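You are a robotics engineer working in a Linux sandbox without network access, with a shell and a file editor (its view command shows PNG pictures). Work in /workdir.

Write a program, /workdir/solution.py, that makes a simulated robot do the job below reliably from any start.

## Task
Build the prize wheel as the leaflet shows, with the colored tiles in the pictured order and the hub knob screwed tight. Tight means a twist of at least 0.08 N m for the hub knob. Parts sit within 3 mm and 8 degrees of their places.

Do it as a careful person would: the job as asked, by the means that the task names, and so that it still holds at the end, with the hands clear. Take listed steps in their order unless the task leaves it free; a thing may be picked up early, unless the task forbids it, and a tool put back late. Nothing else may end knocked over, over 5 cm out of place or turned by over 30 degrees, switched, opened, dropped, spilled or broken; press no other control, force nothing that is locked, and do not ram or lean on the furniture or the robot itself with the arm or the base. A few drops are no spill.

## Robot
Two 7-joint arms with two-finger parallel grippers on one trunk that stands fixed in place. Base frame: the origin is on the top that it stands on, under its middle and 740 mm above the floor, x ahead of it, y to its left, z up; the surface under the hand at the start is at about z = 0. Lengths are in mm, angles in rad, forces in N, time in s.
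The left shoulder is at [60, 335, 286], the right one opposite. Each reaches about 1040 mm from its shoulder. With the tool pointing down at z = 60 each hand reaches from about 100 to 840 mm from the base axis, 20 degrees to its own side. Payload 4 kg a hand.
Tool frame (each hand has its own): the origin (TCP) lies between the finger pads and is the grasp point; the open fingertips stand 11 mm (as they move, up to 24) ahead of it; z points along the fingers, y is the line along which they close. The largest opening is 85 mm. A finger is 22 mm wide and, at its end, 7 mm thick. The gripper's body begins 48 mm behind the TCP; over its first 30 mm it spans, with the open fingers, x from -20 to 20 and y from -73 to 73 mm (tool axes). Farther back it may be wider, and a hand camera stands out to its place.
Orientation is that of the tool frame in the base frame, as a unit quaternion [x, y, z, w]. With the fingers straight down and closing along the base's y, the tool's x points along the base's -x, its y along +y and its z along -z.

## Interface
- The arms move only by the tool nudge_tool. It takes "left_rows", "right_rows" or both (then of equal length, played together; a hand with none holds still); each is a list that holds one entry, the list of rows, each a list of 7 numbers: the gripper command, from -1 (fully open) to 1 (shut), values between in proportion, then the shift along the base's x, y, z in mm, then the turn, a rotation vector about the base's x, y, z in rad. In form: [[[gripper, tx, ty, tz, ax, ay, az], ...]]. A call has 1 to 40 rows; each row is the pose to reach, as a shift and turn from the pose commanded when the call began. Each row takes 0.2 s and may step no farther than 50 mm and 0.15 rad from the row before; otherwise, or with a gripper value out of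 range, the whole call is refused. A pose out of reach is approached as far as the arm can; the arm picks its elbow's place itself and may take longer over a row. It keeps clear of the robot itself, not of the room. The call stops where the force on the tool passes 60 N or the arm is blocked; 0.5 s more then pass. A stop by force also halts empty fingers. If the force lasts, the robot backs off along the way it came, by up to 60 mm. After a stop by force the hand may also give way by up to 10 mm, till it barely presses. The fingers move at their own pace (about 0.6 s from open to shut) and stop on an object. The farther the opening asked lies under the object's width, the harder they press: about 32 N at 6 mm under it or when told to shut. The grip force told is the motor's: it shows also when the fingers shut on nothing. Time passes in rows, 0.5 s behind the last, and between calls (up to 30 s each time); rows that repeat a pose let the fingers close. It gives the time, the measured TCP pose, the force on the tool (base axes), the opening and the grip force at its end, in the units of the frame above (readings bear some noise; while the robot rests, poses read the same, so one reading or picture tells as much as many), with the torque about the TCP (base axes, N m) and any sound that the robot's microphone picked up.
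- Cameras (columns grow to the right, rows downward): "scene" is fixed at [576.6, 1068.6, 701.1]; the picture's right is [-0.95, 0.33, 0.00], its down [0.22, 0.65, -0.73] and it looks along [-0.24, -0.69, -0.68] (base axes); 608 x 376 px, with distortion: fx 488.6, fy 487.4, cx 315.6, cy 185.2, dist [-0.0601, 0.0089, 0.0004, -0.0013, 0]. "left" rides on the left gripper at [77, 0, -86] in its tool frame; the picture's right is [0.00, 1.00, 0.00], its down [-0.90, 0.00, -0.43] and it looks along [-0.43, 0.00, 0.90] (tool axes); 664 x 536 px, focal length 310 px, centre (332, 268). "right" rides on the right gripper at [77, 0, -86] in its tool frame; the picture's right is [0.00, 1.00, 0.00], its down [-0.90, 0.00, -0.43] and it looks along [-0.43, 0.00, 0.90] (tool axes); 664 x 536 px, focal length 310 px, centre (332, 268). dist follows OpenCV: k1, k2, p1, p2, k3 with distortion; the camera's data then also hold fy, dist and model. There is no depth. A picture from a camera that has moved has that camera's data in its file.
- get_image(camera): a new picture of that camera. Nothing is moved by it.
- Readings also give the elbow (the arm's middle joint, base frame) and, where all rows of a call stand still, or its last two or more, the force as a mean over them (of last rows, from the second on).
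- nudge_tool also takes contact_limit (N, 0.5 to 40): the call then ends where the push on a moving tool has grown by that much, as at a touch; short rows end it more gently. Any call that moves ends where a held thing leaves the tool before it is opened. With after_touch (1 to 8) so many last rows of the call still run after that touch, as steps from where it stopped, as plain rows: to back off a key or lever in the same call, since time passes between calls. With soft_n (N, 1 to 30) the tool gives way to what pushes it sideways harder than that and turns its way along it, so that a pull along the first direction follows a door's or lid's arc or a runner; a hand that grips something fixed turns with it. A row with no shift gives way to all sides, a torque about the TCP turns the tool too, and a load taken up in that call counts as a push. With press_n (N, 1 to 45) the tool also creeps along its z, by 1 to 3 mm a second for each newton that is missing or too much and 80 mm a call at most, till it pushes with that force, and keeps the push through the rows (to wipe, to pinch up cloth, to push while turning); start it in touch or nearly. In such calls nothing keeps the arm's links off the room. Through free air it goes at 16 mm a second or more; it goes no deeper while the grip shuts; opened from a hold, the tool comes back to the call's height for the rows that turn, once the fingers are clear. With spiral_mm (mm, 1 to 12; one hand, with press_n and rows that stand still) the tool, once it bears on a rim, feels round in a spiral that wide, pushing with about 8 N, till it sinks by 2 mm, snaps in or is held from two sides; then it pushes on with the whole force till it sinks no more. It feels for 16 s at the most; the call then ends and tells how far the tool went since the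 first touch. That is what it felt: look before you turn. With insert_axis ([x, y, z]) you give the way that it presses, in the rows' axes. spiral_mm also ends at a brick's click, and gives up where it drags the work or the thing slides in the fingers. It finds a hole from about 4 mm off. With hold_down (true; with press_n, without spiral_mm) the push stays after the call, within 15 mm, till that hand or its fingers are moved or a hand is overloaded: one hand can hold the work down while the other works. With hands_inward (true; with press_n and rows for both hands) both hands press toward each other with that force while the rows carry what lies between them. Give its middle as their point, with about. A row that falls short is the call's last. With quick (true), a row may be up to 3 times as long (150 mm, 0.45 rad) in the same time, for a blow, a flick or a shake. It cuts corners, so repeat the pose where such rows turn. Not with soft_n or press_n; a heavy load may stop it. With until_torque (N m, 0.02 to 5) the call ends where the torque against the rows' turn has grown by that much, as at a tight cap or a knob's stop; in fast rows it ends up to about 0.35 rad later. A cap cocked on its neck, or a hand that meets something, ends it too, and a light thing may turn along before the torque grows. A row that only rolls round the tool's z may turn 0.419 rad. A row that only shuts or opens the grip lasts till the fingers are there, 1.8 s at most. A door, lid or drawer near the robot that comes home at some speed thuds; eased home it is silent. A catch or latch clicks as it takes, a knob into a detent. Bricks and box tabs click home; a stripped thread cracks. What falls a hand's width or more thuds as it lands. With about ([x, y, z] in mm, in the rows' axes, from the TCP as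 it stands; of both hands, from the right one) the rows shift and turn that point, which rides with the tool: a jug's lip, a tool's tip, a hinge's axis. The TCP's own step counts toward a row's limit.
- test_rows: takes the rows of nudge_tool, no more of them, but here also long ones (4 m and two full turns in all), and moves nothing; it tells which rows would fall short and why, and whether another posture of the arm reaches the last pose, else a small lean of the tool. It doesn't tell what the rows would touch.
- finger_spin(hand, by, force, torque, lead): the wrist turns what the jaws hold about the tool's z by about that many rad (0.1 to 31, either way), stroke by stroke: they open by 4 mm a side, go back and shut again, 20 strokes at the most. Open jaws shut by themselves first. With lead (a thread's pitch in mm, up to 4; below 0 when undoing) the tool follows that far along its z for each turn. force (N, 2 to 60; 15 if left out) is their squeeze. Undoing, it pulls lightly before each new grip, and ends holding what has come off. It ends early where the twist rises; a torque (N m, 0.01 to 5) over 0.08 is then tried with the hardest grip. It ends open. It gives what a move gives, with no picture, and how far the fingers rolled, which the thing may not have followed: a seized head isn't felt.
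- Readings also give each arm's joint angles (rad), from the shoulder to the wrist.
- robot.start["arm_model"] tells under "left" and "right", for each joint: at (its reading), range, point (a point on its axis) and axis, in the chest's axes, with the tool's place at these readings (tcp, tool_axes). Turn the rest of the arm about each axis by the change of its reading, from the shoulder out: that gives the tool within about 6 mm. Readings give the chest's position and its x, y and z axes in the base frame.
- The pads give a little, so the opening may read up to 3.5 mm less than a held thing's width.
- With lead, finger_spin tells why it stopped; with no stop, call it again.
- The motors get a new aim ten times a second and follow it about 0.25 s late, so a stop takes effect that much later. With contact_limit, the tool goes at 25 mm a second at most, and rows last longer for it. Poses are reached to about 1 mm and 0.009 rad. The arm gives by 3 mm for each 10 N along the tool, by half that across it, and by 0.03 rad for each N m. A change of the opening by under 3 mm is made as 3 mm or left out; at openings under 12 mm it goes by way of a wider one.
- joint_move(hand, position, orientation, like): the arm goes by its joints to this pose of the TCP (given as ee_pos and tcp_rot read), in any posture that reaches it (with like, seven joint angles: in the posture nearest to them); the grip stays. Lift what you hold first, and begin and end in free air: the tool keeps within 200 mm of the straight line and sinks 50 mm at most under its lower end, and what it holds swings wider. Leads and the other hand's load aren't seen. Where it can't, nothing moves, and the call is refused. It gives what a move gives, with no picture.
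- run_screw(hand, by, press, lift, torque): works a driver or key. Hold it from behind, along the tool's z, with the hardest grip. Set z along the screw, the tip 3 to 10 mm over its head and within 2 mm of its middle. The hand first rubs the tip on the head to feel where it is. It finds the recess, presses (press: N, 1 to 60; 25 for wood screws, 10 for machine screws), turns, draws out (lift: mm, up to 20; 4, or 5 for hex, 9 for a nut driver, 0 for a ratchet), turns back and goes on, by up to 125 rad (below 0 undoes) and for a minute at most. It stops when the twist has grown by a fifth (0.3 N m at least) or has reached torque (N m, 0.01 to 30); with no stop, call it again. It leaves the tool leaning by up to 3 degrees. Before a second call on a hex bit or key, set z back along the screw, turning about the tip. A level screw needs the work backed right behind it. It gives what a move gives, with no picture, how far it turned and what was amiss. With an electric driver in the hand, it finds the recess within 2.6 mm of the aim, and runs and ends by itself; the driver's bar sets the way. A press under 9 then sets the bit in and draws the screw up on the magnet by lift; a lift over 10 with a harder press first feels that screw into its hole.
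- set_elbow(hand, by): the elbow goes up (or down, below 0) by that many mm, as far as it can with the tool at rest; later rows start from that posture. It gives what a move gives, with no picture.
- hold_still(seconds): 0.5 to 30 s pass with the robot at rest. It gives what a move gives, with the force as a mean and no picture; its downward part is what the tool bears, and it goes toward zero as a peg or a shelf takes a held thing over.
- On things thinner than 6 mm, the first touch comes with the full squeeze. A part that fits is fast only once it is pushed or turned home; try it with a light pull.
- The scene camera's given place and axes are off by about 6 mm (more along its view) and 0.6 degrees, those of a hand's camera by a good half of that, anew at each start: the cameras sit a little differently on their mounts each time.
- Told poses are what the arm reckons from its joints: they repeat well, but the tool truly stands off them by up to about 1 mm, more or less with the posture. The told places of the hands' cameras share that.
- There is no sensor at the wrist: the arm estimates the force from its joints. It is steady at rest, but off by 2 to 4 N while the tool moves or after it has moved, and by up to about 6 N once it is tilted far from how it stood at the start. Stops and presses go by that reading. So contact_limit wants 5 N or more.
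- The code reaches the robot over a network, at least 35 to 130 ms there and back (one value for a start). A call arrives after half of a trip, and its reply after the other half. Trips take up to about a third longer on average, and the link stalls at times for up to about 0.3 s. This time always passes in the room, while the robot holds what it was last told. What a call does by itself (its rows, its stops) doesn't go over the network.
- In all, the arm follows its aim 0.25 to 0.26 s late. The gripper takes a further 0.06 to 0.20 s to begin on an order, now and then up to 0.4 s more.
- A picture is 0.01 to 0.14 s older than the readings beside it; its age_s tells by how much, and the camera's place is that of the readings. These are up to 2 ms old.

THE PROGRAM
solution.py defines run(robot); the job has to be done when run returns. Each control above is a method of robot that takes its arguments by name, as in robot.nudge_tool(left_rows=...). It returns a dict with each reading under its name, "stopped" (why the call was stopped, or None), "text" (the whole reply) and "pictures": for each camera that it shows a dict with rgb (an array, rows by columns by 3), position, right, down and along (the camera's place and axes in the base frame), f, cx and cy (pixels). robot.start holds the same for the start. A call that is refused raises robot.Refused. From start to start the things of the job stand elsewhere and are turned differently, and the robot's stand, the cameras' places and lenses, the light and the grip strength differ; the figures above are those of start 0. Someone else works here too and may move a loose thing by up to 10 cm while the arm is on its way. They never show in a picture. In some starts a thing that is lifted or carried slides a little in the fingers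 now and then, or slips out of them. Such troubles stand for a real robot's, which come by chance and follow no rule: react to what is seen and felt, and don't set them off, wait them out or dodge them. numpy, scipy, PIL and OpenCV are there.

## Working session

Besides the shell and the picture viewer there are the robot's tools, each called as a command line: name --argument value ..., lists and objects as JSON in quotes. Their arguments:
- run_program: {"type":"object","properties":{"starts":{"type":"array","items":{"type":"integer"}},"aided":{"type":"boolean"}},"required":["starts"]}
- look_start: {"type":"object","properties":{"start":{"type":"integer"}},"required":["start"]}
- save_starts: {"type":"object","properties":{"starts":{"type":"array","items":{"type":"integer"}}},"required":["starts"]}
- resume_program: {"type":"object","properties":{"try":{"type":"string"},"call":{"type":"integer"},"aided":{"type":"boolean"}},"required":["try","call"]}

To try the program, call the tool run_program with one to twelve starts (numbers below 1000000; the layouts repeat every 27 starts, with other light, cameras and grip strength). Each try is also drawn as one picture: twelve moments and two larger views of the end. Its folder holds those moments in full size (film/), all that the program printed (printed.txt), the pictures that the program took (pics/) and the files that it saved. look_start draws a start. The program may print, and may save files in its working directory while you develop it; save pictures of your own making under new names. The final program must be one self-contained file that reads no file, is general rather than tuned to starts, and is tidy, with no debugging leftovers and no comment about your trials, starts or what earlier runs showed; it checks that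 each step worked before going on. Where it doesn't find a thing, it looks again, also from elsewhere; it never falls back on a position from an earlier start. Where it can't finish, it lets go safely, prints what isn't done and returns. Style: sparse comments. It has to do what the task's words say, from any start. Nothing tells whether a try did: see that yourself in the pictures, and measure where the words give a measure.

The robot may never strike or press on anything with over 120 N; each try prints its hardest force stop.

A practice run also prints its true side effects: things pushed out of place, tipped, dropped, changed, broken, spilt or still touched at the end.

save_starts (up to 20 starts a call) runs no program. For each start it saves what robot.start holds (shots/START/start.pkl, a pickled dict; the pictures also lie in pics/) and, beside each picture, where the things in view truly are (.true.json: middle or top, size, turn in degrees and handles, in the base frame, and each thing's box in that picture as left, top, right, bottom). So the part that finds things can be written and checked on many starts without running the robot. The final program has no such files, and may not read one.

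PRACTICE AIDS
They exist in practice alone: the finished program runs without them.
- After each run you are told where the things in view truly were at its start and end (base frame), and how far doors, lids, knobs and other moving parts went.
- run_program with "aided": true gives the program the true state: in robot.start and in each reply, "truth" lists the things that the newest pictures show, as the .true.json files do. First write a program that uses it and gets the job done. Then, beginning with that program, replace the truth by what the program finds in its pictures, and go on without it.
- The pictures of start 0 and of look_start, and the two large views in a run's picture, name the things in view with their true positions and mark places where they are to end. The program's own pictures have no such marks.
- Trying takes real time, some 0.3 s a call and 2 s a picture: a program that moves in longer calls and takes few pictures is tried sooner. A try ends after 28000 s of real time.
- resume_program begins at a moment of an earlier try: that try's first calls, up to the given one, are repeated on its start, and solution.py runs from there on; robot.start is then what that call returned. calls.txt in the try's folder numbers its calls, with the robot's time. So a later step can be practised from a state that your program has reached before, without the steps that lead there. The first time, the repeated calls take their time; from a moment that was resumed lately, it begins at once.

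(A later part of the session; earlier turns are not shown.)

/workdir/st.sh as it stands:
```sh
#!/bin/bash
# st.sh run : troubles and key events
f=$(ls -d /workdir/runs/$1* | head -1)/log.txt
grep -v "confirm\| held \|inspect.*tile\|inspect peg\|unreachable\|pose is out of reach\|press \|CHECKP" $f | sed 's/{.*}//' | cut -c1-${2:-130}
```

run_program --starts '[119,112,125,133,116,126,129,132]'

```text
start 119: the program ran to its end; ended at 1034 s after 1237 calls; force stops 0; side effects: none; picture: runs/046_start119/film.png
truly, at the start (base frame, mm): prize wheel foot middle [370.0, 350.0, 36.0], turned -135.0 degrees; ball bearing middle [437.0, 675.0, 15.0], turned -111.0 degrees; wooden wheel middle [588.0, 472.0, 16.0], turned -133.0 degrees; prize tile middle [355.0, 126.0, 7.0], turned -119.0 degrees; brass peg middle [470.0, 647.0, 27.0], turned -135.0 degrees; brass peg middle [442.0, 619.0, 27.0], turned -135.0 degrees; prize tile middle [143.0, 134.0, 7.0], turned -151.0 degrees; brass peg middle [414.0, 590.0, 27.0], turned -135.0 degrees; prize tile middle [229.0, 57.0, 7.0], turned -116.0 degrees; brass peg middle [385.0, 562.0, 27.0], turned -135.0 degrees; prize tile middle [237.0, 233.0, 7.0], turned -162.0 degrees; brass peg middle [357.0, 534.0, 27.0], turned -135.0 degrees; prize tile middle [18.0, 226.0, 7.0], turned -135.0 degrees; brass peg middle [329.0, 506.0, 27.0], turned -135.0 degrees; nylon washer middle [393.0, 628.0, 17.0], turned -139.0 degrees; pointer post middle [231.0, 440.0, 44.0], turned -135.0 degrees
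truly, at the end (base frame, mm): prize wheel foot middle [377.0, 335.0, 36.0], turned -119.0 degrees; wooden wheel middle [394.0, 365.0, 41.0], turned -131.0 degrees; prize tile middle [382.0, 308.0, 37.0], turned -12.0 degrees; prize tile middle [440.0, 326.0, 37.0], turned 49.0 degrees; brass peg middle [365.0, 453.0, 49.0], turned -127.0 degrees; prize tile middle [451.0, 384.0, 36.0], turned 109.0 degrees; brass peg middle [455.0, 434.0, 49.0], turned -175.0 degrees; prize tile middle [406.0, 423.0, 36.0], turned 168.0 degrees; brass peg middle [485.0, 347.0, 49.0], turned 177.0 degrees; prize tile middle [350.0, 404.0, 36.0], turned -131.0 degrees; prize tile middle [338.0, 347.0, 37.0], turned -72.0 degrees; brass peg middle [333.0, 296.0, 49.0], turned 152.0 degrees; nylon washer middle [387.0, 626.0, 18.0], turned -128.0 degrees; pointer post middle [231.0, 440.0, 44.0], turned -135.0 degrees; red pointer middle [185.0, 381.0, 22.0], turned -134.0 degrees; hub knob middle [523.0, 533.0, 15.0], turned 171.0 degrees
Stopped: the washer can't be taken up.
Not in place: washer, knob, post, pointer.

start 112: the program ran to its end; ended at 539 s after 394 calls; force stops 0; side effects: none; picture: runs/046_start112/film.png
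truly, at the start (base frame, mm): prize wheel foot middle [371.0, 322.0, 36.0], turned -118.0 degrees; ball bearing middle [444.0, 683.0, 12.0], turned -132.0 degrees; wooden wheel middle [576.0, 515.0, 16.0], turned -143.0 degrees; prize tile middle [287.0, 134.0, 7.0], turned -127.0 degrees; brass peg middle [470.0, 647.0, 27.0], turned -135.0 degrees; prize tile middle [133.0, 274.0, 7.0], turned -144.0 degrees; brass peg middle [442.0, 619.0, 27.0], turned -135.0 degrees; prize tile middle [104.0, 104.0, 7.0], turned -139.0 degrees; brass peg middle [414.0, 590.0, 27.0], turned -135.0 degrees; prize tile middle [201.0, 27.0, 7.0], turned -141.0 degrees; brass peg middle [385.0, 562.0, 27.0], turned -135.0 degrees; prize tile middle [206.0, 220.0, 7.0], turned -121.0 degrees; brass peg middle [357.0, 534.0, 27.0], turned -135.0 degrees; prize tile middle [54.0, 182.0, 7.0], turned -119.0 degrees; brass peg middle [329.0, 506.0, 27.0], turned -135.0 degrees; nylon washer middle [400.0, 616.0, 20.0], turned 175.0 degrees
truly, at the end (base frame, mm): prize wheel foot middle [405.0, 295.0, 36.0], turned -124.0 degrees; wooden wheel middle [424.0, 324.0, 41.0], turned -154.0 degrees; prize tile middle [390.0, 274.0, 37.0], turned -34.0 degrees; brass peg middle [470.0, 647.0, 27.0], turned -135.0 degrees; prize tile middle [450.0, 270.0, 36.0], turned 26.0 degrees; brass peg middle [442.0, 619.0, 27.0], turned -135.0 degrees; prize tile middle [484.0, 319.0, 36.0], turned 86.0 degrees; brass peg middle [414.0, 590.0, 27.0], turned -135.0 degrees; prize tile middle [457.0, 373.0, 36.0], turned 147.0 degrees; brass peg middle [385.0, 562.0, 27.0], turned -135.0 degrees; prize tile middle [206.0, 220.0, 7.0], turned -121.0 degrees; brass peg middle [357.0, 534.0, 27.0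], turned -135.0 degrees; prize tile middle [54.0, 182.0, 7.0], turned -119.0 degrees; brass peg middle [329.0, 506.0, 27.0], turned -135.0 degrees; nylon washer middle [400.0, 616.0, 20.0], turned 175.0 degrees; pointer post middle [231.0, 440.0, 44.0], turned -135.0 degrees
Stopped: the purple tile can't be taken up.
Not in place: purple tile, green tile, orange tile, peg, peg, peg, peg, peg, peg, washer, knob, post, pointer.

start 125: the program ran to its end; ended at 1034 s after 680 calls; force stops 0; side effects: none; picture: runs/046_start125/film.png
truly, at the start (base frame, mm): prize wheel foot middle [375.0, 345.0, 36.0], turned -131.0 degrees; ball bearing middle [426.0, 661.0, 19.0], turned -134.0 degrees; wooden wheel middle [556.0, 505.0, 16.0], turned -129.0 degrees; prize tile middle [286.0, 141.0, 7.0], turned -133.0 degrees; brass peg middle [470.0, 647.0, 27.0], turned -135.0 degrees; prize tile middle [178.0, 272.0, 7.0], turned -137.0 degrees; brass peg middle [442.0, 619.0, 27.0], turned -135.0 degrees; prize tile middle [114.0, 103.0, 7.0], turned -117.0 degrees; brass peg middle [414.0, 590.0, 27.0], turned -135.0 degrees; prize tile middle [206.0, 39.0, 7.0], turned -134.0 degrees; brass peg middle [385.0, 562.0, 27.0], turned -135.0 degrees; prize tile middle [220.0, 189.0, 7.0], turned -142.0 degrees; brass peg middle [357.0, 534.0, 27.0], turned -135.0 degrees; prize tile middle [86.0, 217.0, 7.0], turned -108.0 degrees; brass peg middle [329.0, 506.0, 27.0], turned -135.0 degrees; nylon washer middle [393.0, 629.0, 17.0], turned -133.0 degrees
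truly, at the end (base frame, mm): prize wheel foot middle [375.0, 346.0, 36.0], turned -131.0 degrees; wooden wheel middle [398.0, 371.0, 41.0], turned -129.0 degrees; prize tile middle [390.0, 313.0, 37.0], turned -9.0 degrees; brass peg middle [307.0, 385.0, 49.0], turned -158.0 degrees; prize tile middle [444.0, 335.0, 37.0], turned 51.0 degrees; brass peg middle [365.0, 458.0, 49.0], turned -158.0 degrees; prize tile middle [453.0, 393.0, 37.0], turned 112.0 degrees; brass peg middle [456.0, 444.0, 49.0], turned -158.0 degrees; prize tile middle [407.0, 430.0, 37.0], turned 171.0 degrees; prize tile middle [352.0, 408.0, 37.0], turned -129.0 degrees; brass peg middle [432.0, 285.0, 49.0], turned 140.0 degrees; prize tile middle [344.0, 350.0, 37.0], turned -69.0 degrees; brass peg middle [341.0, 299.0, 49.0], turned 170.0 degrees; nylon washer middle [398.0, 372.0, 59.0], turned -155.0 degrees; pointer post middle [315.0, 277.0, 46.0], turned 138.0 degrees; red pointer middle [327.0, 289.0, 79.0], turned -132.0 degrees
The prize wheel is built.

start 133: the program ran to its end; ended at 56 s after 29 calls; force stops 0; side effects: none; picture: runs/046_start133/film.png
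truly, at the start (base frame, mm): prize wheel foot middle [388.0, 304.0, 36.0], turned -155.0 degrees; ball bearing middle [426.0, 664.0, 19.0], turned -129.0 degrees; wooden wheel middle [576.0, 493.0, 16.0], turned -134.0 degrees; prize tile middle [277.0, 133.0, 7.0], turned -134.0 degrees; brass peg middle [470.0, 647.0, 27.0], turned -135.0 degrees; prize tile middle [159.0, 265.0, 7.0], turned -141.0 degrees; brass peg middle [442.0, 619.0, 27.0], turned -135.0 degrees; prize tile middle [132.0, 124.0, 7.0], turned -136.0 degrees; brass peg middle [414.0, 590.0, 27.0], turned -135.0 degrees; prize tile middle [257.0, -7.0, 7.0], turned -109.0 degrees; brass peg middle [385.0, 562.0, 27.0], turned -135.0 degrees; prize tile middle [198.0, 198.0, 7.0], turned -141.0 degrees; brass peg middle [357.0, 534.0, 27.0], turned -135.0 degrees; prize tile middle [30.0, 194.0, 7.0], turned -118.0 degrees; brass peg middle [329.0, 506.0, 27.0], turned -135.0 degrees; nylon washer middle [391.0, 627.0, 17.0], turned -135.0 degrees
truly, at the end (base frame, mm): prize wheel foot middle [388.0, 304.0, 36.0], turned -155.0 degrees; ball bearing middle [426.0, 664.0, 19.0], turned -129.0 degrees; wooden wheel middle [576.0, 493.0, 16.0], turned -134.0 degrees; prize tile middle [277.0, 133.0, 7.0], turned -134.0 degrees; brass peg middle [470.0, 647.0, 27.0], turned -135.0 degrees; prize tile middle [159.0, 265.0, 7.0], turned -141.0 degrees; brass peg middle [442.0, 619.0, 27.0], turned -135.0 degrees; prize tile middle [132.0, 124.0, 7.0], turned -136.0 degrees; prize tile middle [257.0, -7.0, 7.0], turned -109.0 degrees; brass peg middle [385.0, 562.0, 27.0], turned -135.0 degrees; prize tile middle [198.0, 198.0, 7.0], turned -141.0 degrees; brass peg middle [357.0, 534.0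, 27.0], turned -135.0 degrees; prize tile middle [30.0, 194.0, 7.0], turned -118.0 degrees; brass peg middle [329.0, 506.0, 27.0], turned -135.0 degrees; nylon washer middle [391.0, 627.0, 17.0], turned -135.0 degrees; pointer post middle [231.0, 440.0, 44.0], turned -135.0 degrees
Stopped: the wheel is not to be seen.
Not in place: bearing, wheel, pink tile, blue tile, yellow tile, purple tile, green tile, orange tile, peg, peg, peg, peg, peg, peg, washer, knob, post, pointer.

start 116: the program ran to its end; ended at 58 s after 29 calls; force stops 0; side effects: none; picture: runs/046_start116/film.png
truly, at the start (base frame, mm): prize wheel foot middle [373.0, 328.0, 36.0], turned -120.0 degrees; ball bearing middle [436.0, 681.0, 12.0], turned -138.0 degrees; wooden wheel middle [592.0, 508.0, 16.0], turned -124.0 degrees; prize tile middle [290.0, 147.0, 7.0], turned -133.0 degrees; brass peg middle [470.0, 647.0, 27.0], turned -135.0 degrees; prize tile middle [158.0, 260.0, 7.0], turned -126.0 degrees; brass peg middle [442.0, 619.0, 27.0], turned -135.0 degrees; prize tile middle [122.0, 122.0, 7.0], turned -142.0 degrees; brass peg middle [414.0, 590.0, 27.0], turned -135.0 degrees; prize tile middle [186.0, 62.0, 7.0], turned -138.0 degrees; brass peg middle [385.0, 562.0, 27.0], turned -135.0 degrees; prize tile middle [197.0, 191.0, 7.0], turned -140.0 degrees; brass peg middle [357.0, 534.0, 27.0], turned -135.0 degrees; prize tile middle [41.0, 164.0, 7.0], turned -128.0 degrees; brass peg middle [329.0, 506.0, 27.0], turned -135.0 degrees; nylon washer middle [391.0, 627.0, 17.0], turned -135.0 degrees
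truly, at the end (base frame, mm): prize wheel foot middle [373.0, 328.0, 36.0], turned -120.0 degrees; ball bearing middle [436.0, 681.0, 12.0], turned -138.0 degrees; wooden wheel middle [592.0, 508.0, 16.0], turned -124.0 degrees; prize tile middle [290.0, 147.0, 7.0], turned -133.0 degrees; brass peg middle [470.0, 647.0, 27.0], turned -135.0 degrees; prize tile middle [158.0, 260.0, 7.0], turned -126.0 degrees; brass peg middle [442.0, 619.0, 27.0], turned -135.0 degrees; prize tile middle [122.0, 122.0, 7.0], turned -142.0 degrees; brass peg middle [414.0, 590.0, 27.0], turned -135.0 degrees; prize tile middle [186.0, 62.0, 7.0], turned -138.0 degrees; brass peg middle [385.0, 562.0, 27.0], turned -135.0 degrees; prize tile middle [197.0, 191.0, 7.0], turned -140.0 degrees; brass peg middle [357.0, 534.0, 27.0], turned -135.0 degrees; prize tile middle [41.0, 164.0, 7.0], turned -128.0 degrees; brass peg middle [329.0, 506.0, 27.0], turned -135.0 degrees; nylon washer middle [391.0, 627.0, 17.0], turned -135.0 degrees
Stopped: the wheel is not to be seen.
Not in place: bearing, wheel, pink tile, blue tile, yellow tile, purple tile, green tile, orange tile, peg, peg, peg, peg, peg, peg, washer, knob, post, pointer.

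start 126: the program ran to its end; ended at 544 s after 388 calls; force stops 0; side effects: none; picture: runs/046_start126/film.png
truly, at the start (base frame, mm): prize wheel foot middle [376.0, 334.0, 36.0], turned -135.0 degrees; ball bearing middle [434.0, 675.0, 15.0], turned -138.0 degrees; wooden wheel middle [602.0, 504.0, 16.0], turned -132.0 degrees; prize tile middle [290.0, 150.0, 7.0], turned -150.0 degrees; brass peg middle [470.0, 647.0, 27.0], turned -135.0 degrees; prize tile middle [141.0, 269.0, 7.0], turned -138.0 degrees; brass peg middle [442.0, 619.0, 27.0], turned -135.0 degrees; prize tile middle [149.0, 127.0, 7.0], turned -128.0 degrees; brass peg middle [414.0, 590.0, 27.0], turned -135.0 degrees; prize tile middle [209.0, 73.0, 7.0], turned -134.0 degrees; brass peg middle [385.0, 562.0, 27.0], turned -135.0 degrees; prize tile middle [221.0, 239.0, 7.0], turned -136.0 degrees; brass peg middle [357.0, 534.0, 27.0], turned -135.0 degrees; prize tile middle [85.0, 166.0, 7.0], turned -132.0 degrees; brass peg middle [329.0, 506.0, 27.0], turned -135.0 degrees; nylon washer middle [391.0, 627.0, 17.0], turned -135.0 degrees
truly, at the end (base frame, mm): prize wheel foot middle [368.0, 320.0, 36.0], turned -133.0 degrees; wooden wheel middle [392.0, 345.0, 41.0], turned -166.0 degrees; prize tile middle [348.0, 304.0, 37.0], turned -46.0 degrees; brass peg middle [470.0, 647.0, 27.0], turned -135.0 degrees; prize tile middle [406.0, 287.0, 36.0], turned 14.0 degrees; brass peg middle [442.0, 619.0, 27.0], turned -135.0 degrees; prize tile middle [449.0, 328.0, 36.0], turned 74.0 degrees; brass peg middle [414.0, 590.0, 27.0], turned -135.0 degrees; prize tile middle [436.0, 387.0, 36.0], turned 133.0 degrees; brass peg middle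 [385.0, 562.0, 27.0], turned -135.0 degrees; prize tile middle [382.0, 404.0, 40.0], turned -167.0 degrees; brass peg middle [357.0, 534.0, 27.0], turned -135.0 degrees; prize tile middle [85.0, 166.0, 7.0], turned -132.0 degrees; brass peg middle [329.0, 506.0, 27.0], turned -135.0 degrees; nylon washer middle [391.0, 627.0, 17.0], turned -135.0 degrees; pointer post middle [231.0, 440.0, 44.0], turned -135.0 degrees
Stopped: the green tile can't be taken up.
Not in place: green tile, orange tile, peg, peg, peg, peg, peg, peg, washer, knob, post, pointer.

start 129: the program ran to its end; ended at 1084 s after 665 calls; force stops 0; side effects: none; picture: runs/046_start129/film.png
truly, at the start (base frame, mm): prize wheel foot middle [376.0, 314.0, 36.0], turned -136.0 degrees; ball bearing middle [427.0, 662.0, 19.0], turned -135.0 degrees; wooden wheel middle [561.0, 481.0, 16.0], turned -137.0 degrees; prize tile middle [328.0, 114.0, 7.0], turned -136.0 degrees; brass peg middle [470.0, 647.0, 27.0], turned -135.0 degrees; prize tile middle [209.0, 322.0, 7.0], turned -139.0 degrees; brass peg middle [442.0, 619.0, 27.0], turned -135.0 degrees; prize tile middle [135.0, 127.0, 7.0], turned -133.0 degrees; brass peg middle [414.0, 590.0, 27.0], turned -135.0 degrees; prize tile middle [254.0, 7.0, 7.0], turned -152.0 degrees; brass peg middle [385.0, 562.0, 27.0], turned -135.0 degrees; prize tile middle [244.0, 187.0, 7.0], turned -140.0 degrees; brass peg middle [357.0, 534.0, 27.0], turned -135.0 degrees; prize tile middle [62.0, 197.0, 7.0], turned -167.0 degrees; brass peg middle [329.0, 506.0, 27.0], turned -135.0 degrees; nylon washer middle [393.0, 629.0, 17.0], turned -133.0 degrees
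truly, at the end (base frame, mm): prize wheel foot middle [376.0, 314.0, 36.0], turned -136.0 degrees; wooden wheel middle [401.0, 338.0, 41.0], turned -135.0 degrees; prize tile middle [386.0, 280.0, 37.0], turned -15.0 degrees; brass peg middle [312.0, 361.0, 49.0], turned -165.0 degrees; prize tile middle [444.0, 296.0, 37.0], turned 45.0 degrees; brass peg middle [377.0, 427.0, 49.0], turned -164.0 degrees; prize tile middle [459.0, 353.0, 37.0], turned 105.0 degrees; brass peg middle [467.0, 403.0, 49.0], turned -164.0 degrees; prize tile middle [417.0, 394.0, 37.0], turned 165.0 degrees; brass peg middle [491.0, 314.0, 49.0], turned 165.0 degrees; prize tile middle [360.0, 379.0, 37.0], turned -135.0 degrees; brass peg middle [425.0, 248.0, 49.0], turned 134.0 degrees; prize tile middle [345.0, 322.0, 37.0], turned -75.0 degrees; brass peg middle [336.0, 272.0, 49.0], turned 134.0 degrees; nylon washer middle [401.0, 337.0, 59.0], turned 164.0 degrees; pointer post middle [309.0, 251.0, 46.0], turned 134.0 degrees
The prize wheel is built.

start 132: the program ran to its end; ended at 1061 s after 705 calls; force stops 0; side effects: none; picture: runs/046_start132/film.png
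truly, at the start (base frame, mm): prize wheel foot middle [379.0, 321.0, 36.0], turned -135.0 degrees; ball bearing middle [436.0, 672.0, 16.0], turned -145.0 degrees; wooden wheel middle [555.0, 518.0, 16.0], turned -126.0 degrees; prize tile middle [300.0, 133.0, 7.0], turned -156.0 degrees; brass peg middle [470.0, 647.0, 27.0], turned -135.0 degrees; prize tile middle [140.0, 273.0, 7.0], turned -120.0 degrees; brass peg middle [442.0, 619.0, 27.0], turned -135.0 degrees; prize tile middle [119.0, 112.0, 7.0], turned -136.0 degrees; brass peg middle [414.0, 590.0, 27.0], turned -135.0 degrees; prize tile middle [208.0, 68.0, 7.0], turned -141.0 degrees; brass peg middle [385.0, 562.0, 27.0], turned -135.0 degrees; prize tile middle [221.0, 211.0, 7.0], turned -126.0 degrees; brass peg middle [357.0, 534.0, 27.0], turned -135.0 degrees; prize tile middle [58.0, 184.0, 7.0], turned -97.0 degrees; brass peg middle [329.0, 506.0, 27.0], turned -135.0 degrees; nylon washer middle [391.0, 627.0, 17.0], turned -135.0 degrees
truly, at the end (base frame, mm): prize wheel foot middle [379.0, 321.0, 36.0], turned -135.0 degrees; wooden wheel middle [404.0, 345.0, 41.0], turned -135.0 degrees; prize tile middle [389.0, 288.0, 37.0], turned -15.0 degrees; brass peg middle [315.0, 369.0, 49.0], turned -165.0 degrees; prize tile middle [446.0, 303.0, 37.0], turned 45.0 degrees; brass peg middle [380.0, 434.0, 49.0], turned -165.0 degrees; prize tile middle [461.0, 360.0, 37.0], turned 105.0 degrees; brass peg middle [469.0, 411.0, 49.0], turned -165.0 degrees; prize tile middle [419.0, 402.0, 37.0], turned 165.0 degrees; brass peg middle [493.0, 321.0, 49.0], turned 165.0 degrees; prize tile middle [362.0, 386.0, 37.0], turned -135.0 degrees; brass peg middle [428.0, 256.0,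 49.0], turned 164.0 degrees; prize tile middle [347.0, 329.0, 37.0], turned -75.0 degrees; brass peg middle [339.0, 279.0, 49.0], turned 165.0 degrees; nylon washer middle [403.0, 345.0, 59.0], turned 162.0 degrees; pointer post middle [314.0, 256.0, 46.0], turned 135.0 degrees
The prize wheel is built.
```

```bash
cd /workdir; ls; ls runs | tail -12; for s in 133 116; do echo == $s; ./st.sh 046_start$s; done
```

```text
P6.pkl
__pycache__
col.py
col2.py
dev
dev_old
dev_old2
dev_old3
ev.py
fake.py
geo.py
grid.py
kn.py
lg.sh
m1.py
m2.py
m3.py
meas.py
mk.sh
mont.py
off.py
pics
resume.txt
runs
shots
solution.py
st.sh
start0
sub.py
t.txt
t1.py
t2.py
t3.py
t4.py
t5.py
tr.py
v
v1.py
v2.py
042_start87
043_start87
044_start87
045_start87
046_start112
046_start116
046_start119
046_start125
046_start126
046_start129
046_start132
046_start133
== 133
[19 v3] recognise wheel False [573.31 492.51  -2.27] yaw 45.9 tilt 0.0 sup 0.65/655 iou 0.96
[19 v3] recognise wheel False [573.31 492.51  -2.27] yaw 45.9 tilt 0.0 sup 0.65/655 iou 0.96
[19 v3] recognise wheel False [573.31 492.51  -2.27] yaw 45.9 tilt 0.0 sup 0.65/655 iou 0.96
[26 v4] recognise wheel False [573.31 492.51  -2.27] yaw 45.9 tilt 0.0 sup 0.65/655 iou 0.96
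[26 v4] recognise wheel False [573.31 492.51  -2.27] yaw 45.9 tilt 0.0 sup 0.65/655 iou 0.96
[26 v4] recognise wheel False [573.31 492.51  -2.27] yaw 45.9 tilt 0.0 sup 0.65/655 iou 0.96
[29 v5] recognise wheel False [573.31 492.51  -2.27] yaw 45.9 tilt 0.0 sup 0.65/655 iou 0.96
[46 v8] recognise wheel False [573.31 492.51  -2.27] yaw 45.9 tilt 0.0 sup 0.65/655 iou 0.96
[50 v8]     left set_elbow  F [-1.1, -1.1, -0.2] gap 85.20 ['left hand out of reach, approached as far as the arm can: row 1']
[50 v9] TROUBLE the wheel is not to be seen
== 116
[20 v3] recognise wheel False [589.76 506.1   -0.12] yaw 56.4 tilt 0.0 sup 0.80/373 iou 0.95
[20 v3] recognise wheel False [589.76 506.1   -0.12] yaw 56.4 tilt 0.0 sup 0.80/373 iou 0.95
[20 v3] recognise wheel False [589.76 506.1   -0.12] yaw 56.4 tilt 0.0 sup 0.80/373 iou 0.95
[20 v3] recognise wheel False [589.76 506.1   -0.12] yaw 56.4 tilt 0.0 sup 0.80/373 iou 0.95
[20 v3] recognise wheel False [589.76 506.1   -0.12] yaw 56.4 tilt 0.0 sup 0.80/373 iou 0.95
[27 v4] recognise wheel False [589.76 506.1   -0.12] yaw 56.4 tilt 0.0 sup 0.80/373 iou 0.95
[31 v5] recognise wheel False [589.76 506.1   -0.12] yaw 56.4 tilt 0.0 sup 0.80/373 iou 0.95
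[48 v8] recognise wheel False [589.76 506.1   -0.12] yaw 56.4 tilt 0.0 sup 0.80/373 iou 0.95
[52 v8]     left set_elbow  F [0.1, -0.2, 0.8] gap 85.10 ['left hand out of reach, approached as far as the arm can: row 1']
[52 v9] TROUBLE the wheel is not to be seen
```

```bash
cd /workdir; wc -l dev/*; cat dev/a_head.py dev/b_shape.py dev/c_parts.py
```

```text
   113 dev/a_head.py
   138 dev/b_shape.py
    46 dev/base.py
   111 dev/c_parts.py
   234 dev/d_view.py
   110 dev/dbg.py
    39 dev/drop.py
    33 dev/e1.py
   209 dev/e_arm.py
   175 dev/f_find.py
   819 dev/g_job.py
    65 dev/kin.py
    64 dev/x1.py
    16 dev/x2.py
     9 dev/x3.py
    29 dev/x4.py
     9 dev/y1.py
     3 dev/y2.py
    21 dev/y3.py
     2 dev/z1.py
     9 dev/z2.py
  2254 total
"""Builds the prize wheel: bearing, wheel, tiles, pegs, washer, knob, post, pointer."""
from contextlib import suppress
from dataclasses import dataclass
from functools import cached_property, lru_cache, partial
from heapq import heapify, heappop, heappush
from itertools import product

import cv2
import numpy as np
from scipy.spatial.transform import Rotation as Rot

PI = np.pi
EX, EY, EZ = np.eye(3)


# ---------------------------------------------------------------- geometry

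def rotm(v):
    return cv2.Rodrigues(np.asarray(v, float))[0]


def rotv(R):
    return Rot.from_matrix(R).as_rotvec()


def wrap(a, period=2 * PI):
    return (a + period / 2) % period - period / 2


def unit(v):
    return v / np.linalg.norm(v, axis=-1, keepdims=True)


def norm(v):
    return float(np.linalg.norm(v))


def heading(v):
    return float(np.arctan2(v[1], v[0]))


def polar(r, a, z=0.0):
    return np.array([r * np.cos(a), r * np.sin(a), z])


def swing(a, b):
    """The least rotation that takes the direction a to b."""
    axis = np.cross(a, b)
    if norm(axis) < 1e-9:
        return np.eye(3) if a @ b > 0 else rotm(PI * unit(np.cross(a, [0.6, 0.8, 0.1])))
    return rotm(unit(axis) * np.arctan2(norm(axis), a @ b))


def frame(y):
    """Axes with that y, the x level and the z upward."""
    x = unit(np.cross(y, EZ))
    return np.c_[x, y, np.cross(x, y)]


class Pose:
    def __init__(self, p=(0, 0, 0), R=None):
        self.p = np.array(p, float)
        self.R = np.eye(3) if R is None else np.array(R, float)

    def __call__(self, X):
        return np.asarray(X, float) @ self.R.T + self.p

    def __mul__(self, other):
        return Pose(self(other.p), self.R @ other.R)

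    def inv(self):
        return Pose(-self.R.T @ self.p, self.R.T)

    def shifted(self, d):
        return Pose(self.p + d, self.R)

    def raised(self, height):
        return self.shifted(EZ * height)

    def turned(self, R, about=None):
        about = self.p if about is None else about
        return Pose(about + R @ (self.p - about), R @ self.R)

    @property
    def yaw(self):
        return heading(self.R[:, 0])

    @property
    def axis(self):
        return self.R[:, 2]

    @property
    def tilt(self):
        return float(np.arccos(np.clip(self.R[2, 2], -1, 1)))

    def levelled(self):
        return self.turned(swing(self.axis, EZ))


OVER = Pose(R=np.diag([1.0, -1, -1]))


def between(a, b, s):
    return Pose(a.p + s * (b.p - a.p), rotm(s * rotv(b.R @ a.R.T)) @ a.R)


def angle(a, b):
    return norm(rotv(a.R @ b.R.T))


def flat(x, y, z, yaw=0.0):
    return Pose((x, y, z), rotm(EZ * yaw))


# ---------------------------------------------------------------- shapes

class Shape:
    """A part as convex solids, and the edges by which it is found in a picture."""

    def __init__(self, step=1.5, brass=False, smooth=False):
        self.step, self.brass, self.smooth = step, brass, smooth
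        self.solids, self.barrels = [], []
        self.points, self.tangents = np.zeros((0, 3)), np.zeros((0, 3))
        self.weights, self.shades = np.zeros(0), np.zeros(0)

    def add(self, points, tangents, weight, shade=0):
        """An edge; its shade is 1 where it is known to be lighter on its right, and -1 on its left."""
        if weight:
            self.shades = np.r_[self.shades, np.full(len(points), shade)]
            self.points = np.r_[self.points, points]
            self.tangents = np.r_[self.tangents, np.broadcast_to(tangents, points.shape)]
            self.weights = np.r_[self.weights, np.full(len(points), weight)]
        return self

    def line(self, a, b, weight=1.0):
        a, b = np.array(a, float), np.array(b, float)
        n = max(1, round(norm(b - a) / self.step))
        return self.add(a + (b - a) * ((np.arange(n) + 0.5) / n)[:, None], unit(b - a), weight)

    def loop(self, corners, z, weight=1.0):
        for a, b in zip(corners, np.roll(corners, -1, 0)):
            self.line([*a, z], [*b, z], weight)
        return self

    def ring(self, r, z, at=(0, 0), weight=1.0, shade=0):
        a = np.linspace(0, 2 * PI, max(16, round(2 * PI * r / self.step)), endpoint=False)
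        c, s = np.cos(a), np.sin(a)
        return self.add(np.c_[at[0] + r * c, at[1] + r * s, 0 * a + z], np.c_[-s, c, 0 * a], weight, shade)

    def solid(self, corners, z0, z1, taper=1.0):
        low = np.c_[corners, np.full(len(corners), z0)]
        high = np.c_[taper * low[:, :2], np.full(len(corners), z1)]
        normals = unit(np.cross(np.roll(low, -1, 0) - low, high - low))
        self.solids.append((np.r_[normals, [EZ, -EZ]], np.r_[(normals * low).sum(1), z1, -z0], np.r_[low, high]))
        return self

    def prism(self, corners, z0, z1, top=1.0, bottom=1.0, sides=1.0):
        for c in corners:
            self.line([*c, z0], [*c, z1], sides)
        return self.solid(corners, z0, z1).loop(corners, z1, top).loop(corners, z0, bottom)

    def cylinder(self, r, z0, z1, at=(0, 0), top=1.0, bottom=1.0, sides=1.0):
        if sides:
            self.barrels.append((np.array([*at, 0.0]), r, r, z0, z1, sides))
        return self.solid(polygon(r, 24) + at, z0, z1).ring(r, z1, at, top).ring(r, z0, at, bottom)

    def lathe(self, *profile):
        """A turned body through these radii and heights."""
        for (r0, z0), (r1, z1) in zip(profile, profile[1:]):
            self.barrels.append((np.zeros(3), r0, r1, z0, z1, 1.0))
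            self.solid(polygon(r0, 24), z0, z1, r1 / r0).ring(r0, z0)
        return self.ring(*profile[-1])

    def hides(self, points, eye):
        """Which of the points a solid hides from the eye (both in the shape's frame)."""
        hidden = np.zeros(len(points), bool)
        rays = eye - points
        for normals, offsets, _ in self.solids:
            room = offsets - 0.08 - points @ normals.T
            rate = rays @ normals.T
            t = room / np.where(np.abs(rate) < 1e-9, 1e-9, rate)
            hidden |= np.where(rate < 0, t, 0).max(1) < np.where(rate >= 0, t, 1).min(1)
        return hidden

    def edges(self, eye):
        P, T, W = [self.points], [self.tangents], [self.weights]
        for at, r0, r1, z0, z1, weight in self.barrels:
            d, r = (eye - at)[:2], r0 + (r1 - r0) * (eye[2] - z0) / (z1 - z0)
            if norm(d) > 1.3 * abs(r):
                n = max(2, round((z1 - z0) / self.step))
                for a in heading(d) + np.arccos(r / norm(d)) * np.array([-1, 1]):
                    low, high = at + polar(r0, a, z0), at + polar(r1, a, z1)
                    P.append(low + np.outer((np.arange(n) + 0.5) / n, high - low))
                    T.append(np.tile(unit(high - low), (n, 1)))
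                    W.append(np.full(n, weight))
        P, T, W = np.concatenate(P), np.concatenate(T), np.concatenate(W)
        shades = np.pad(self.shades, (0, len(W) - len(self.shades)))
        seen = ~self.hides(P, eye)
        return P[seen], T[seen], W[seen], shades[seen]

    @cached_property
    def patch(self):
        """The hulls of what shows the part's own colour."""
        return [hull for _, _, hull in self.solids]

    @cached_property
    def cloud(self):
        return np.concatenate([self.points[::2], *(hull for _, _, hull in self.solids)])

    @cached_property
    def radius(self):
        return float(np.linalg.norm(self.cloud, axis=1).max())

    @cached_property
    def middle(self):
        return (self.cloud.min(0) + self.cloud.max(0)) / 2

    @cached_property
    def extent(self):
        return float(np.linalg.norm(self.cloud - self.middle, axis=1).max())

    @cached_property
    def girth(self):
        return float(np.linalg.norm((self.cloud - self.middle)[:, :2], axis=1).max())

    def grounded(self, pose):
        return pose.raised(-pose(self.cloud)[:, 2].min())

    def distance(self, points):
        """About how far the nearest of the points is from the solids; below 0 inside them."""
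        return min((points @ normals.T - offsets).max(1).min() for normals, offsets, _ in self.solids)


def polygon(r, n):
    a = np.arange(n) * 2 * PI / n
    return r * np.c_[np.cos(a), np.sin(a)]


def box(x0, x1, y0, y1):
    return np.array([(x0, y0), (x1, y0), (x1, y1), (x0, y1)], float)


def clearance(shape, pose, others, most=12.0):
    """The room between a shape and the table or the other shapes."""
    points = pose(shape.cloud)
    room = min(most, points[:, 2].min())
    for other, at in others:
        near = points[np.linalg.norm(points - at.p, axis=1) < other.radius + 3 * most]
        if len(near) and room > -3:
            room = min(room, other.distance(at.inv()(near)), shape.distance((pose.inv() * at)(other.cloud)))
    return float(room)

# ---------------------------------------------------------------- the kit

# The leaflet's view from above, counter-clockwise from the pointer.
TILE_ORDER = ("pink", "blue", "yellow", "purple", "green", "orange")

FOOT_TOP, SHOULDER, AXLE_TOP, POST_HOLE = 18.0, 57.5, 73.0, 126.0
POCKET_FLOOR, RIM_TOP, SOCKET_TOP, HUB_TOP, SOCKET_CIRCLE, TILE_CIRCLE = 5.0, 10.0, 17.0, 32.0, 92.5, 59.5
PEG_SLOTS = [(x, 0) for x in range(-100, 101, 40)]
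STUDS = [(80, 42), (30, 42), (-30, 42)]


def foot_shape():
    s = Shape(2.5).cylinder(74.8, 0, 14, bottom=0.3, sides=0)
    s.prism(box(70, 143.8, -17.9, 17.9), 0, FOOT_TOP, bottom=0.3)
    s.step = 1.2
    s.loop(box(-4.4, 4.4, -4.4, 4.4) + (POST_HOLE, 0), FOOT_TOP)
    s.cylinder(3.9, FOOT_TOP, SHOULDER, top=0, bottom=0, sides=0.5)
    return s.cylinder(3, SHOULDER, AXLE_TOP, bottom=0, top=0.5)


def wheel_shape():
    s = Shape(3).solid(polygon(100, 24), 0, POCKET_FLOOR).ring(100, RIM_TOP).ring(84.7, RIM_TOP, weight=0.5)
    s.step = 1.4
    s.cylinder(17, POCKET_FLOOR, HUB_TOP, bottom=0.3, sides=0.5).ring(4.25, HUB_TOP)
    for at in polygon(SOCKET_CIRCLE, 6):
        s.cylinder(6.75, RIM_TOP, SOCKET_TOP, at, bottom=0, sides=0).ring(3.2, SOCKET_TOP, at)
    return s


def tile_shape():
    a = np.radians(np.linspace(-28.7, 28.7, 9))
    outline = np.r_[[(35.1, -17.8)], 83.8 * np.c_[np.cos(a), np.sin(a)], [(35.1, 17.8)]]
    return Shape(1.5).prism(outline - (TILE_CIRCLE, 0), -6.5, 6.5, sides=0)


def post_shape():
    s = Shape(1.2).prism(box(-6.8, 6.8, -6.8, 6.8), -28, 28)
    tenon = box(-4, 4, -4, 4)
    return s.prism(tenon, 28, 39.4, bottom=0).prism(tenon, -39.4, -28, top=0)


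def pointer_shape():
    s = Shape(1).prism([(-46, -0.6), (-12, -11.8), (11.8, -11.8), (11.8, 11.8), (-12, 11.8), (-46, 0.6)], -5.9, 5.9)
    return s.loop(box(-4.35, 4.35, -4.35, 4.35), 5.9).loop(box(-4.35, 4.35, -4.35, 4.35), -5.9)


def bearing_shape():
    """Its side mirrors the surroundings, so it is known by the light and dark rings on its faces."""
    s = Shape(0.9).cylinder(10.9, -3.5, 3.5, top=0.7, bottom=0.1, sides=0.1)
    for side in (-1, 1):
        for r, weight, shade in ((9.3, 1, 1), (6.0, 1, -1), (4.2, 0.3, 1)):
            s.ring(r, 3.5 * side, weight=weight, shade=shade * side)
    s.patch = Shape().solid(polygon(10.9, 24), 2.5, 3.5).patch
    return s


def long_rack_shape():
    s = Shape(3).prism(box(-135, 135, -25, 65), 0, 8, bottom=0.3, sides=0)
    s.step = 1.2
    for at in PEG_SLOTS:
        s.cylinder(7.2, 8, 20, at, top=0.3, bottom=0, sides=0).ring(4.7, 44.7, at)
    for at in STUDS:
        s.solid(polygon(6, 8) + at, 8, 15).solid(polygon(2.7, 8) + at, 15, 25)
    return s


FOOT, WHEEL, TILE, POST, POINTER = foot_shape(), wheel_shape(), tile_shape(), post_shape(), pointer_shape()
BEARING = bearing_shape()
WASHER = Shape(0.9).cylinder(13, -2, 2).ring(4.4, 2, shade=1).ring(4.4, -2, shade=-1)
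PEG = Shape(0.8, brass=True).cylinder(2.9, -19, 10.2, top=0).cylinder(4.7, 10.2, 17.7)
KNOB = Shape(1, smooth=True).lathe((8.9, -13), (8.9, -0.3), (15, 2.6), (14.8, 11.3), (13.8, 12.8))
LONG_RACK = long_rack_shape()
SHORT_RACK = Shape(2).prism(box(-75, 75, -22, 22), 0, 16, bottom=0.5)
ARM_BASE = Shape(10).cylinder(58, -290, 70)


def tip_reach(gap):
    """How far the fingertips stand ahead of the TCP."""
    return float(np.sqrt(57.15 ** 2 - (gap / 2 - 6) ** 2) - 32.85)


def pads_shape(gap):
    s, tip = Shape(1), tip_reach(gap)
    for side in (-1, 1):
        inner, outer = side * gap / 2, side * (gap / 2 + 6.6)
        s.solid(box(-11, 11, *sorted((inner, outer))), tip - 37.3, tip)
        for x, y in ((11, inner), (11, outer), (-11, inner)):
            s.line((x, y, tip - 36), (x, y, tip - 6))
        s.line((-6, inner, tip), (6, inner, tip)).line((-10, inner, tip - 37.3), (10, inner, tip - 37.3))
        s.line((11, inner, tip - 37.3), (11, outer, tip - 37.3))
    return s


@lru_cache(None)
def hand_shape(gap, margin=0.0, whole=True):
    """The fingers as the camera sees them, or the whole hand with the room it needs."""
    s, tip, end = Shape(2), tip_reach(gap), 11 if whole else 8
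    for side in (-1, 1):
        def span(a, b):
            return sorted((side * (gap / 2 + a), side * (gap / 2 + b)))
        s.prism(box(-11 - margin, 11 + margin, *span(-margin, 6.6 + margin)), tip - 38, tip - 3.5 + margin, 0, 0)
        s.prism(box(-end - margin, end + margin, *span(-margin, 6.6 + margin)), tip - 3.5, tip + margin, 1, 0, 0)
        s.prism(box(-9, 9, *span(6, 14)), tip - 38, tip - 7, 0, 0)
        s.solid(box(-15, 15, *span(1, 22)), tip - 48, tip - 36)
        s.solid(box(-21, 21, *sorted((side * (gap / 2 - 3), side * min(gap / 2 + 42, 76)))), -90, tip - 44)
    s.step = 10
    s.prism(box(-38, 38, -45, 45), -130, -58, 1, 0)
    if whole:
        s.prism(box(30, 102, -25, 25), -120, -70, 1, 0).prism(polygon(50, 8), -340, -130, 0, 0)
    return s
```

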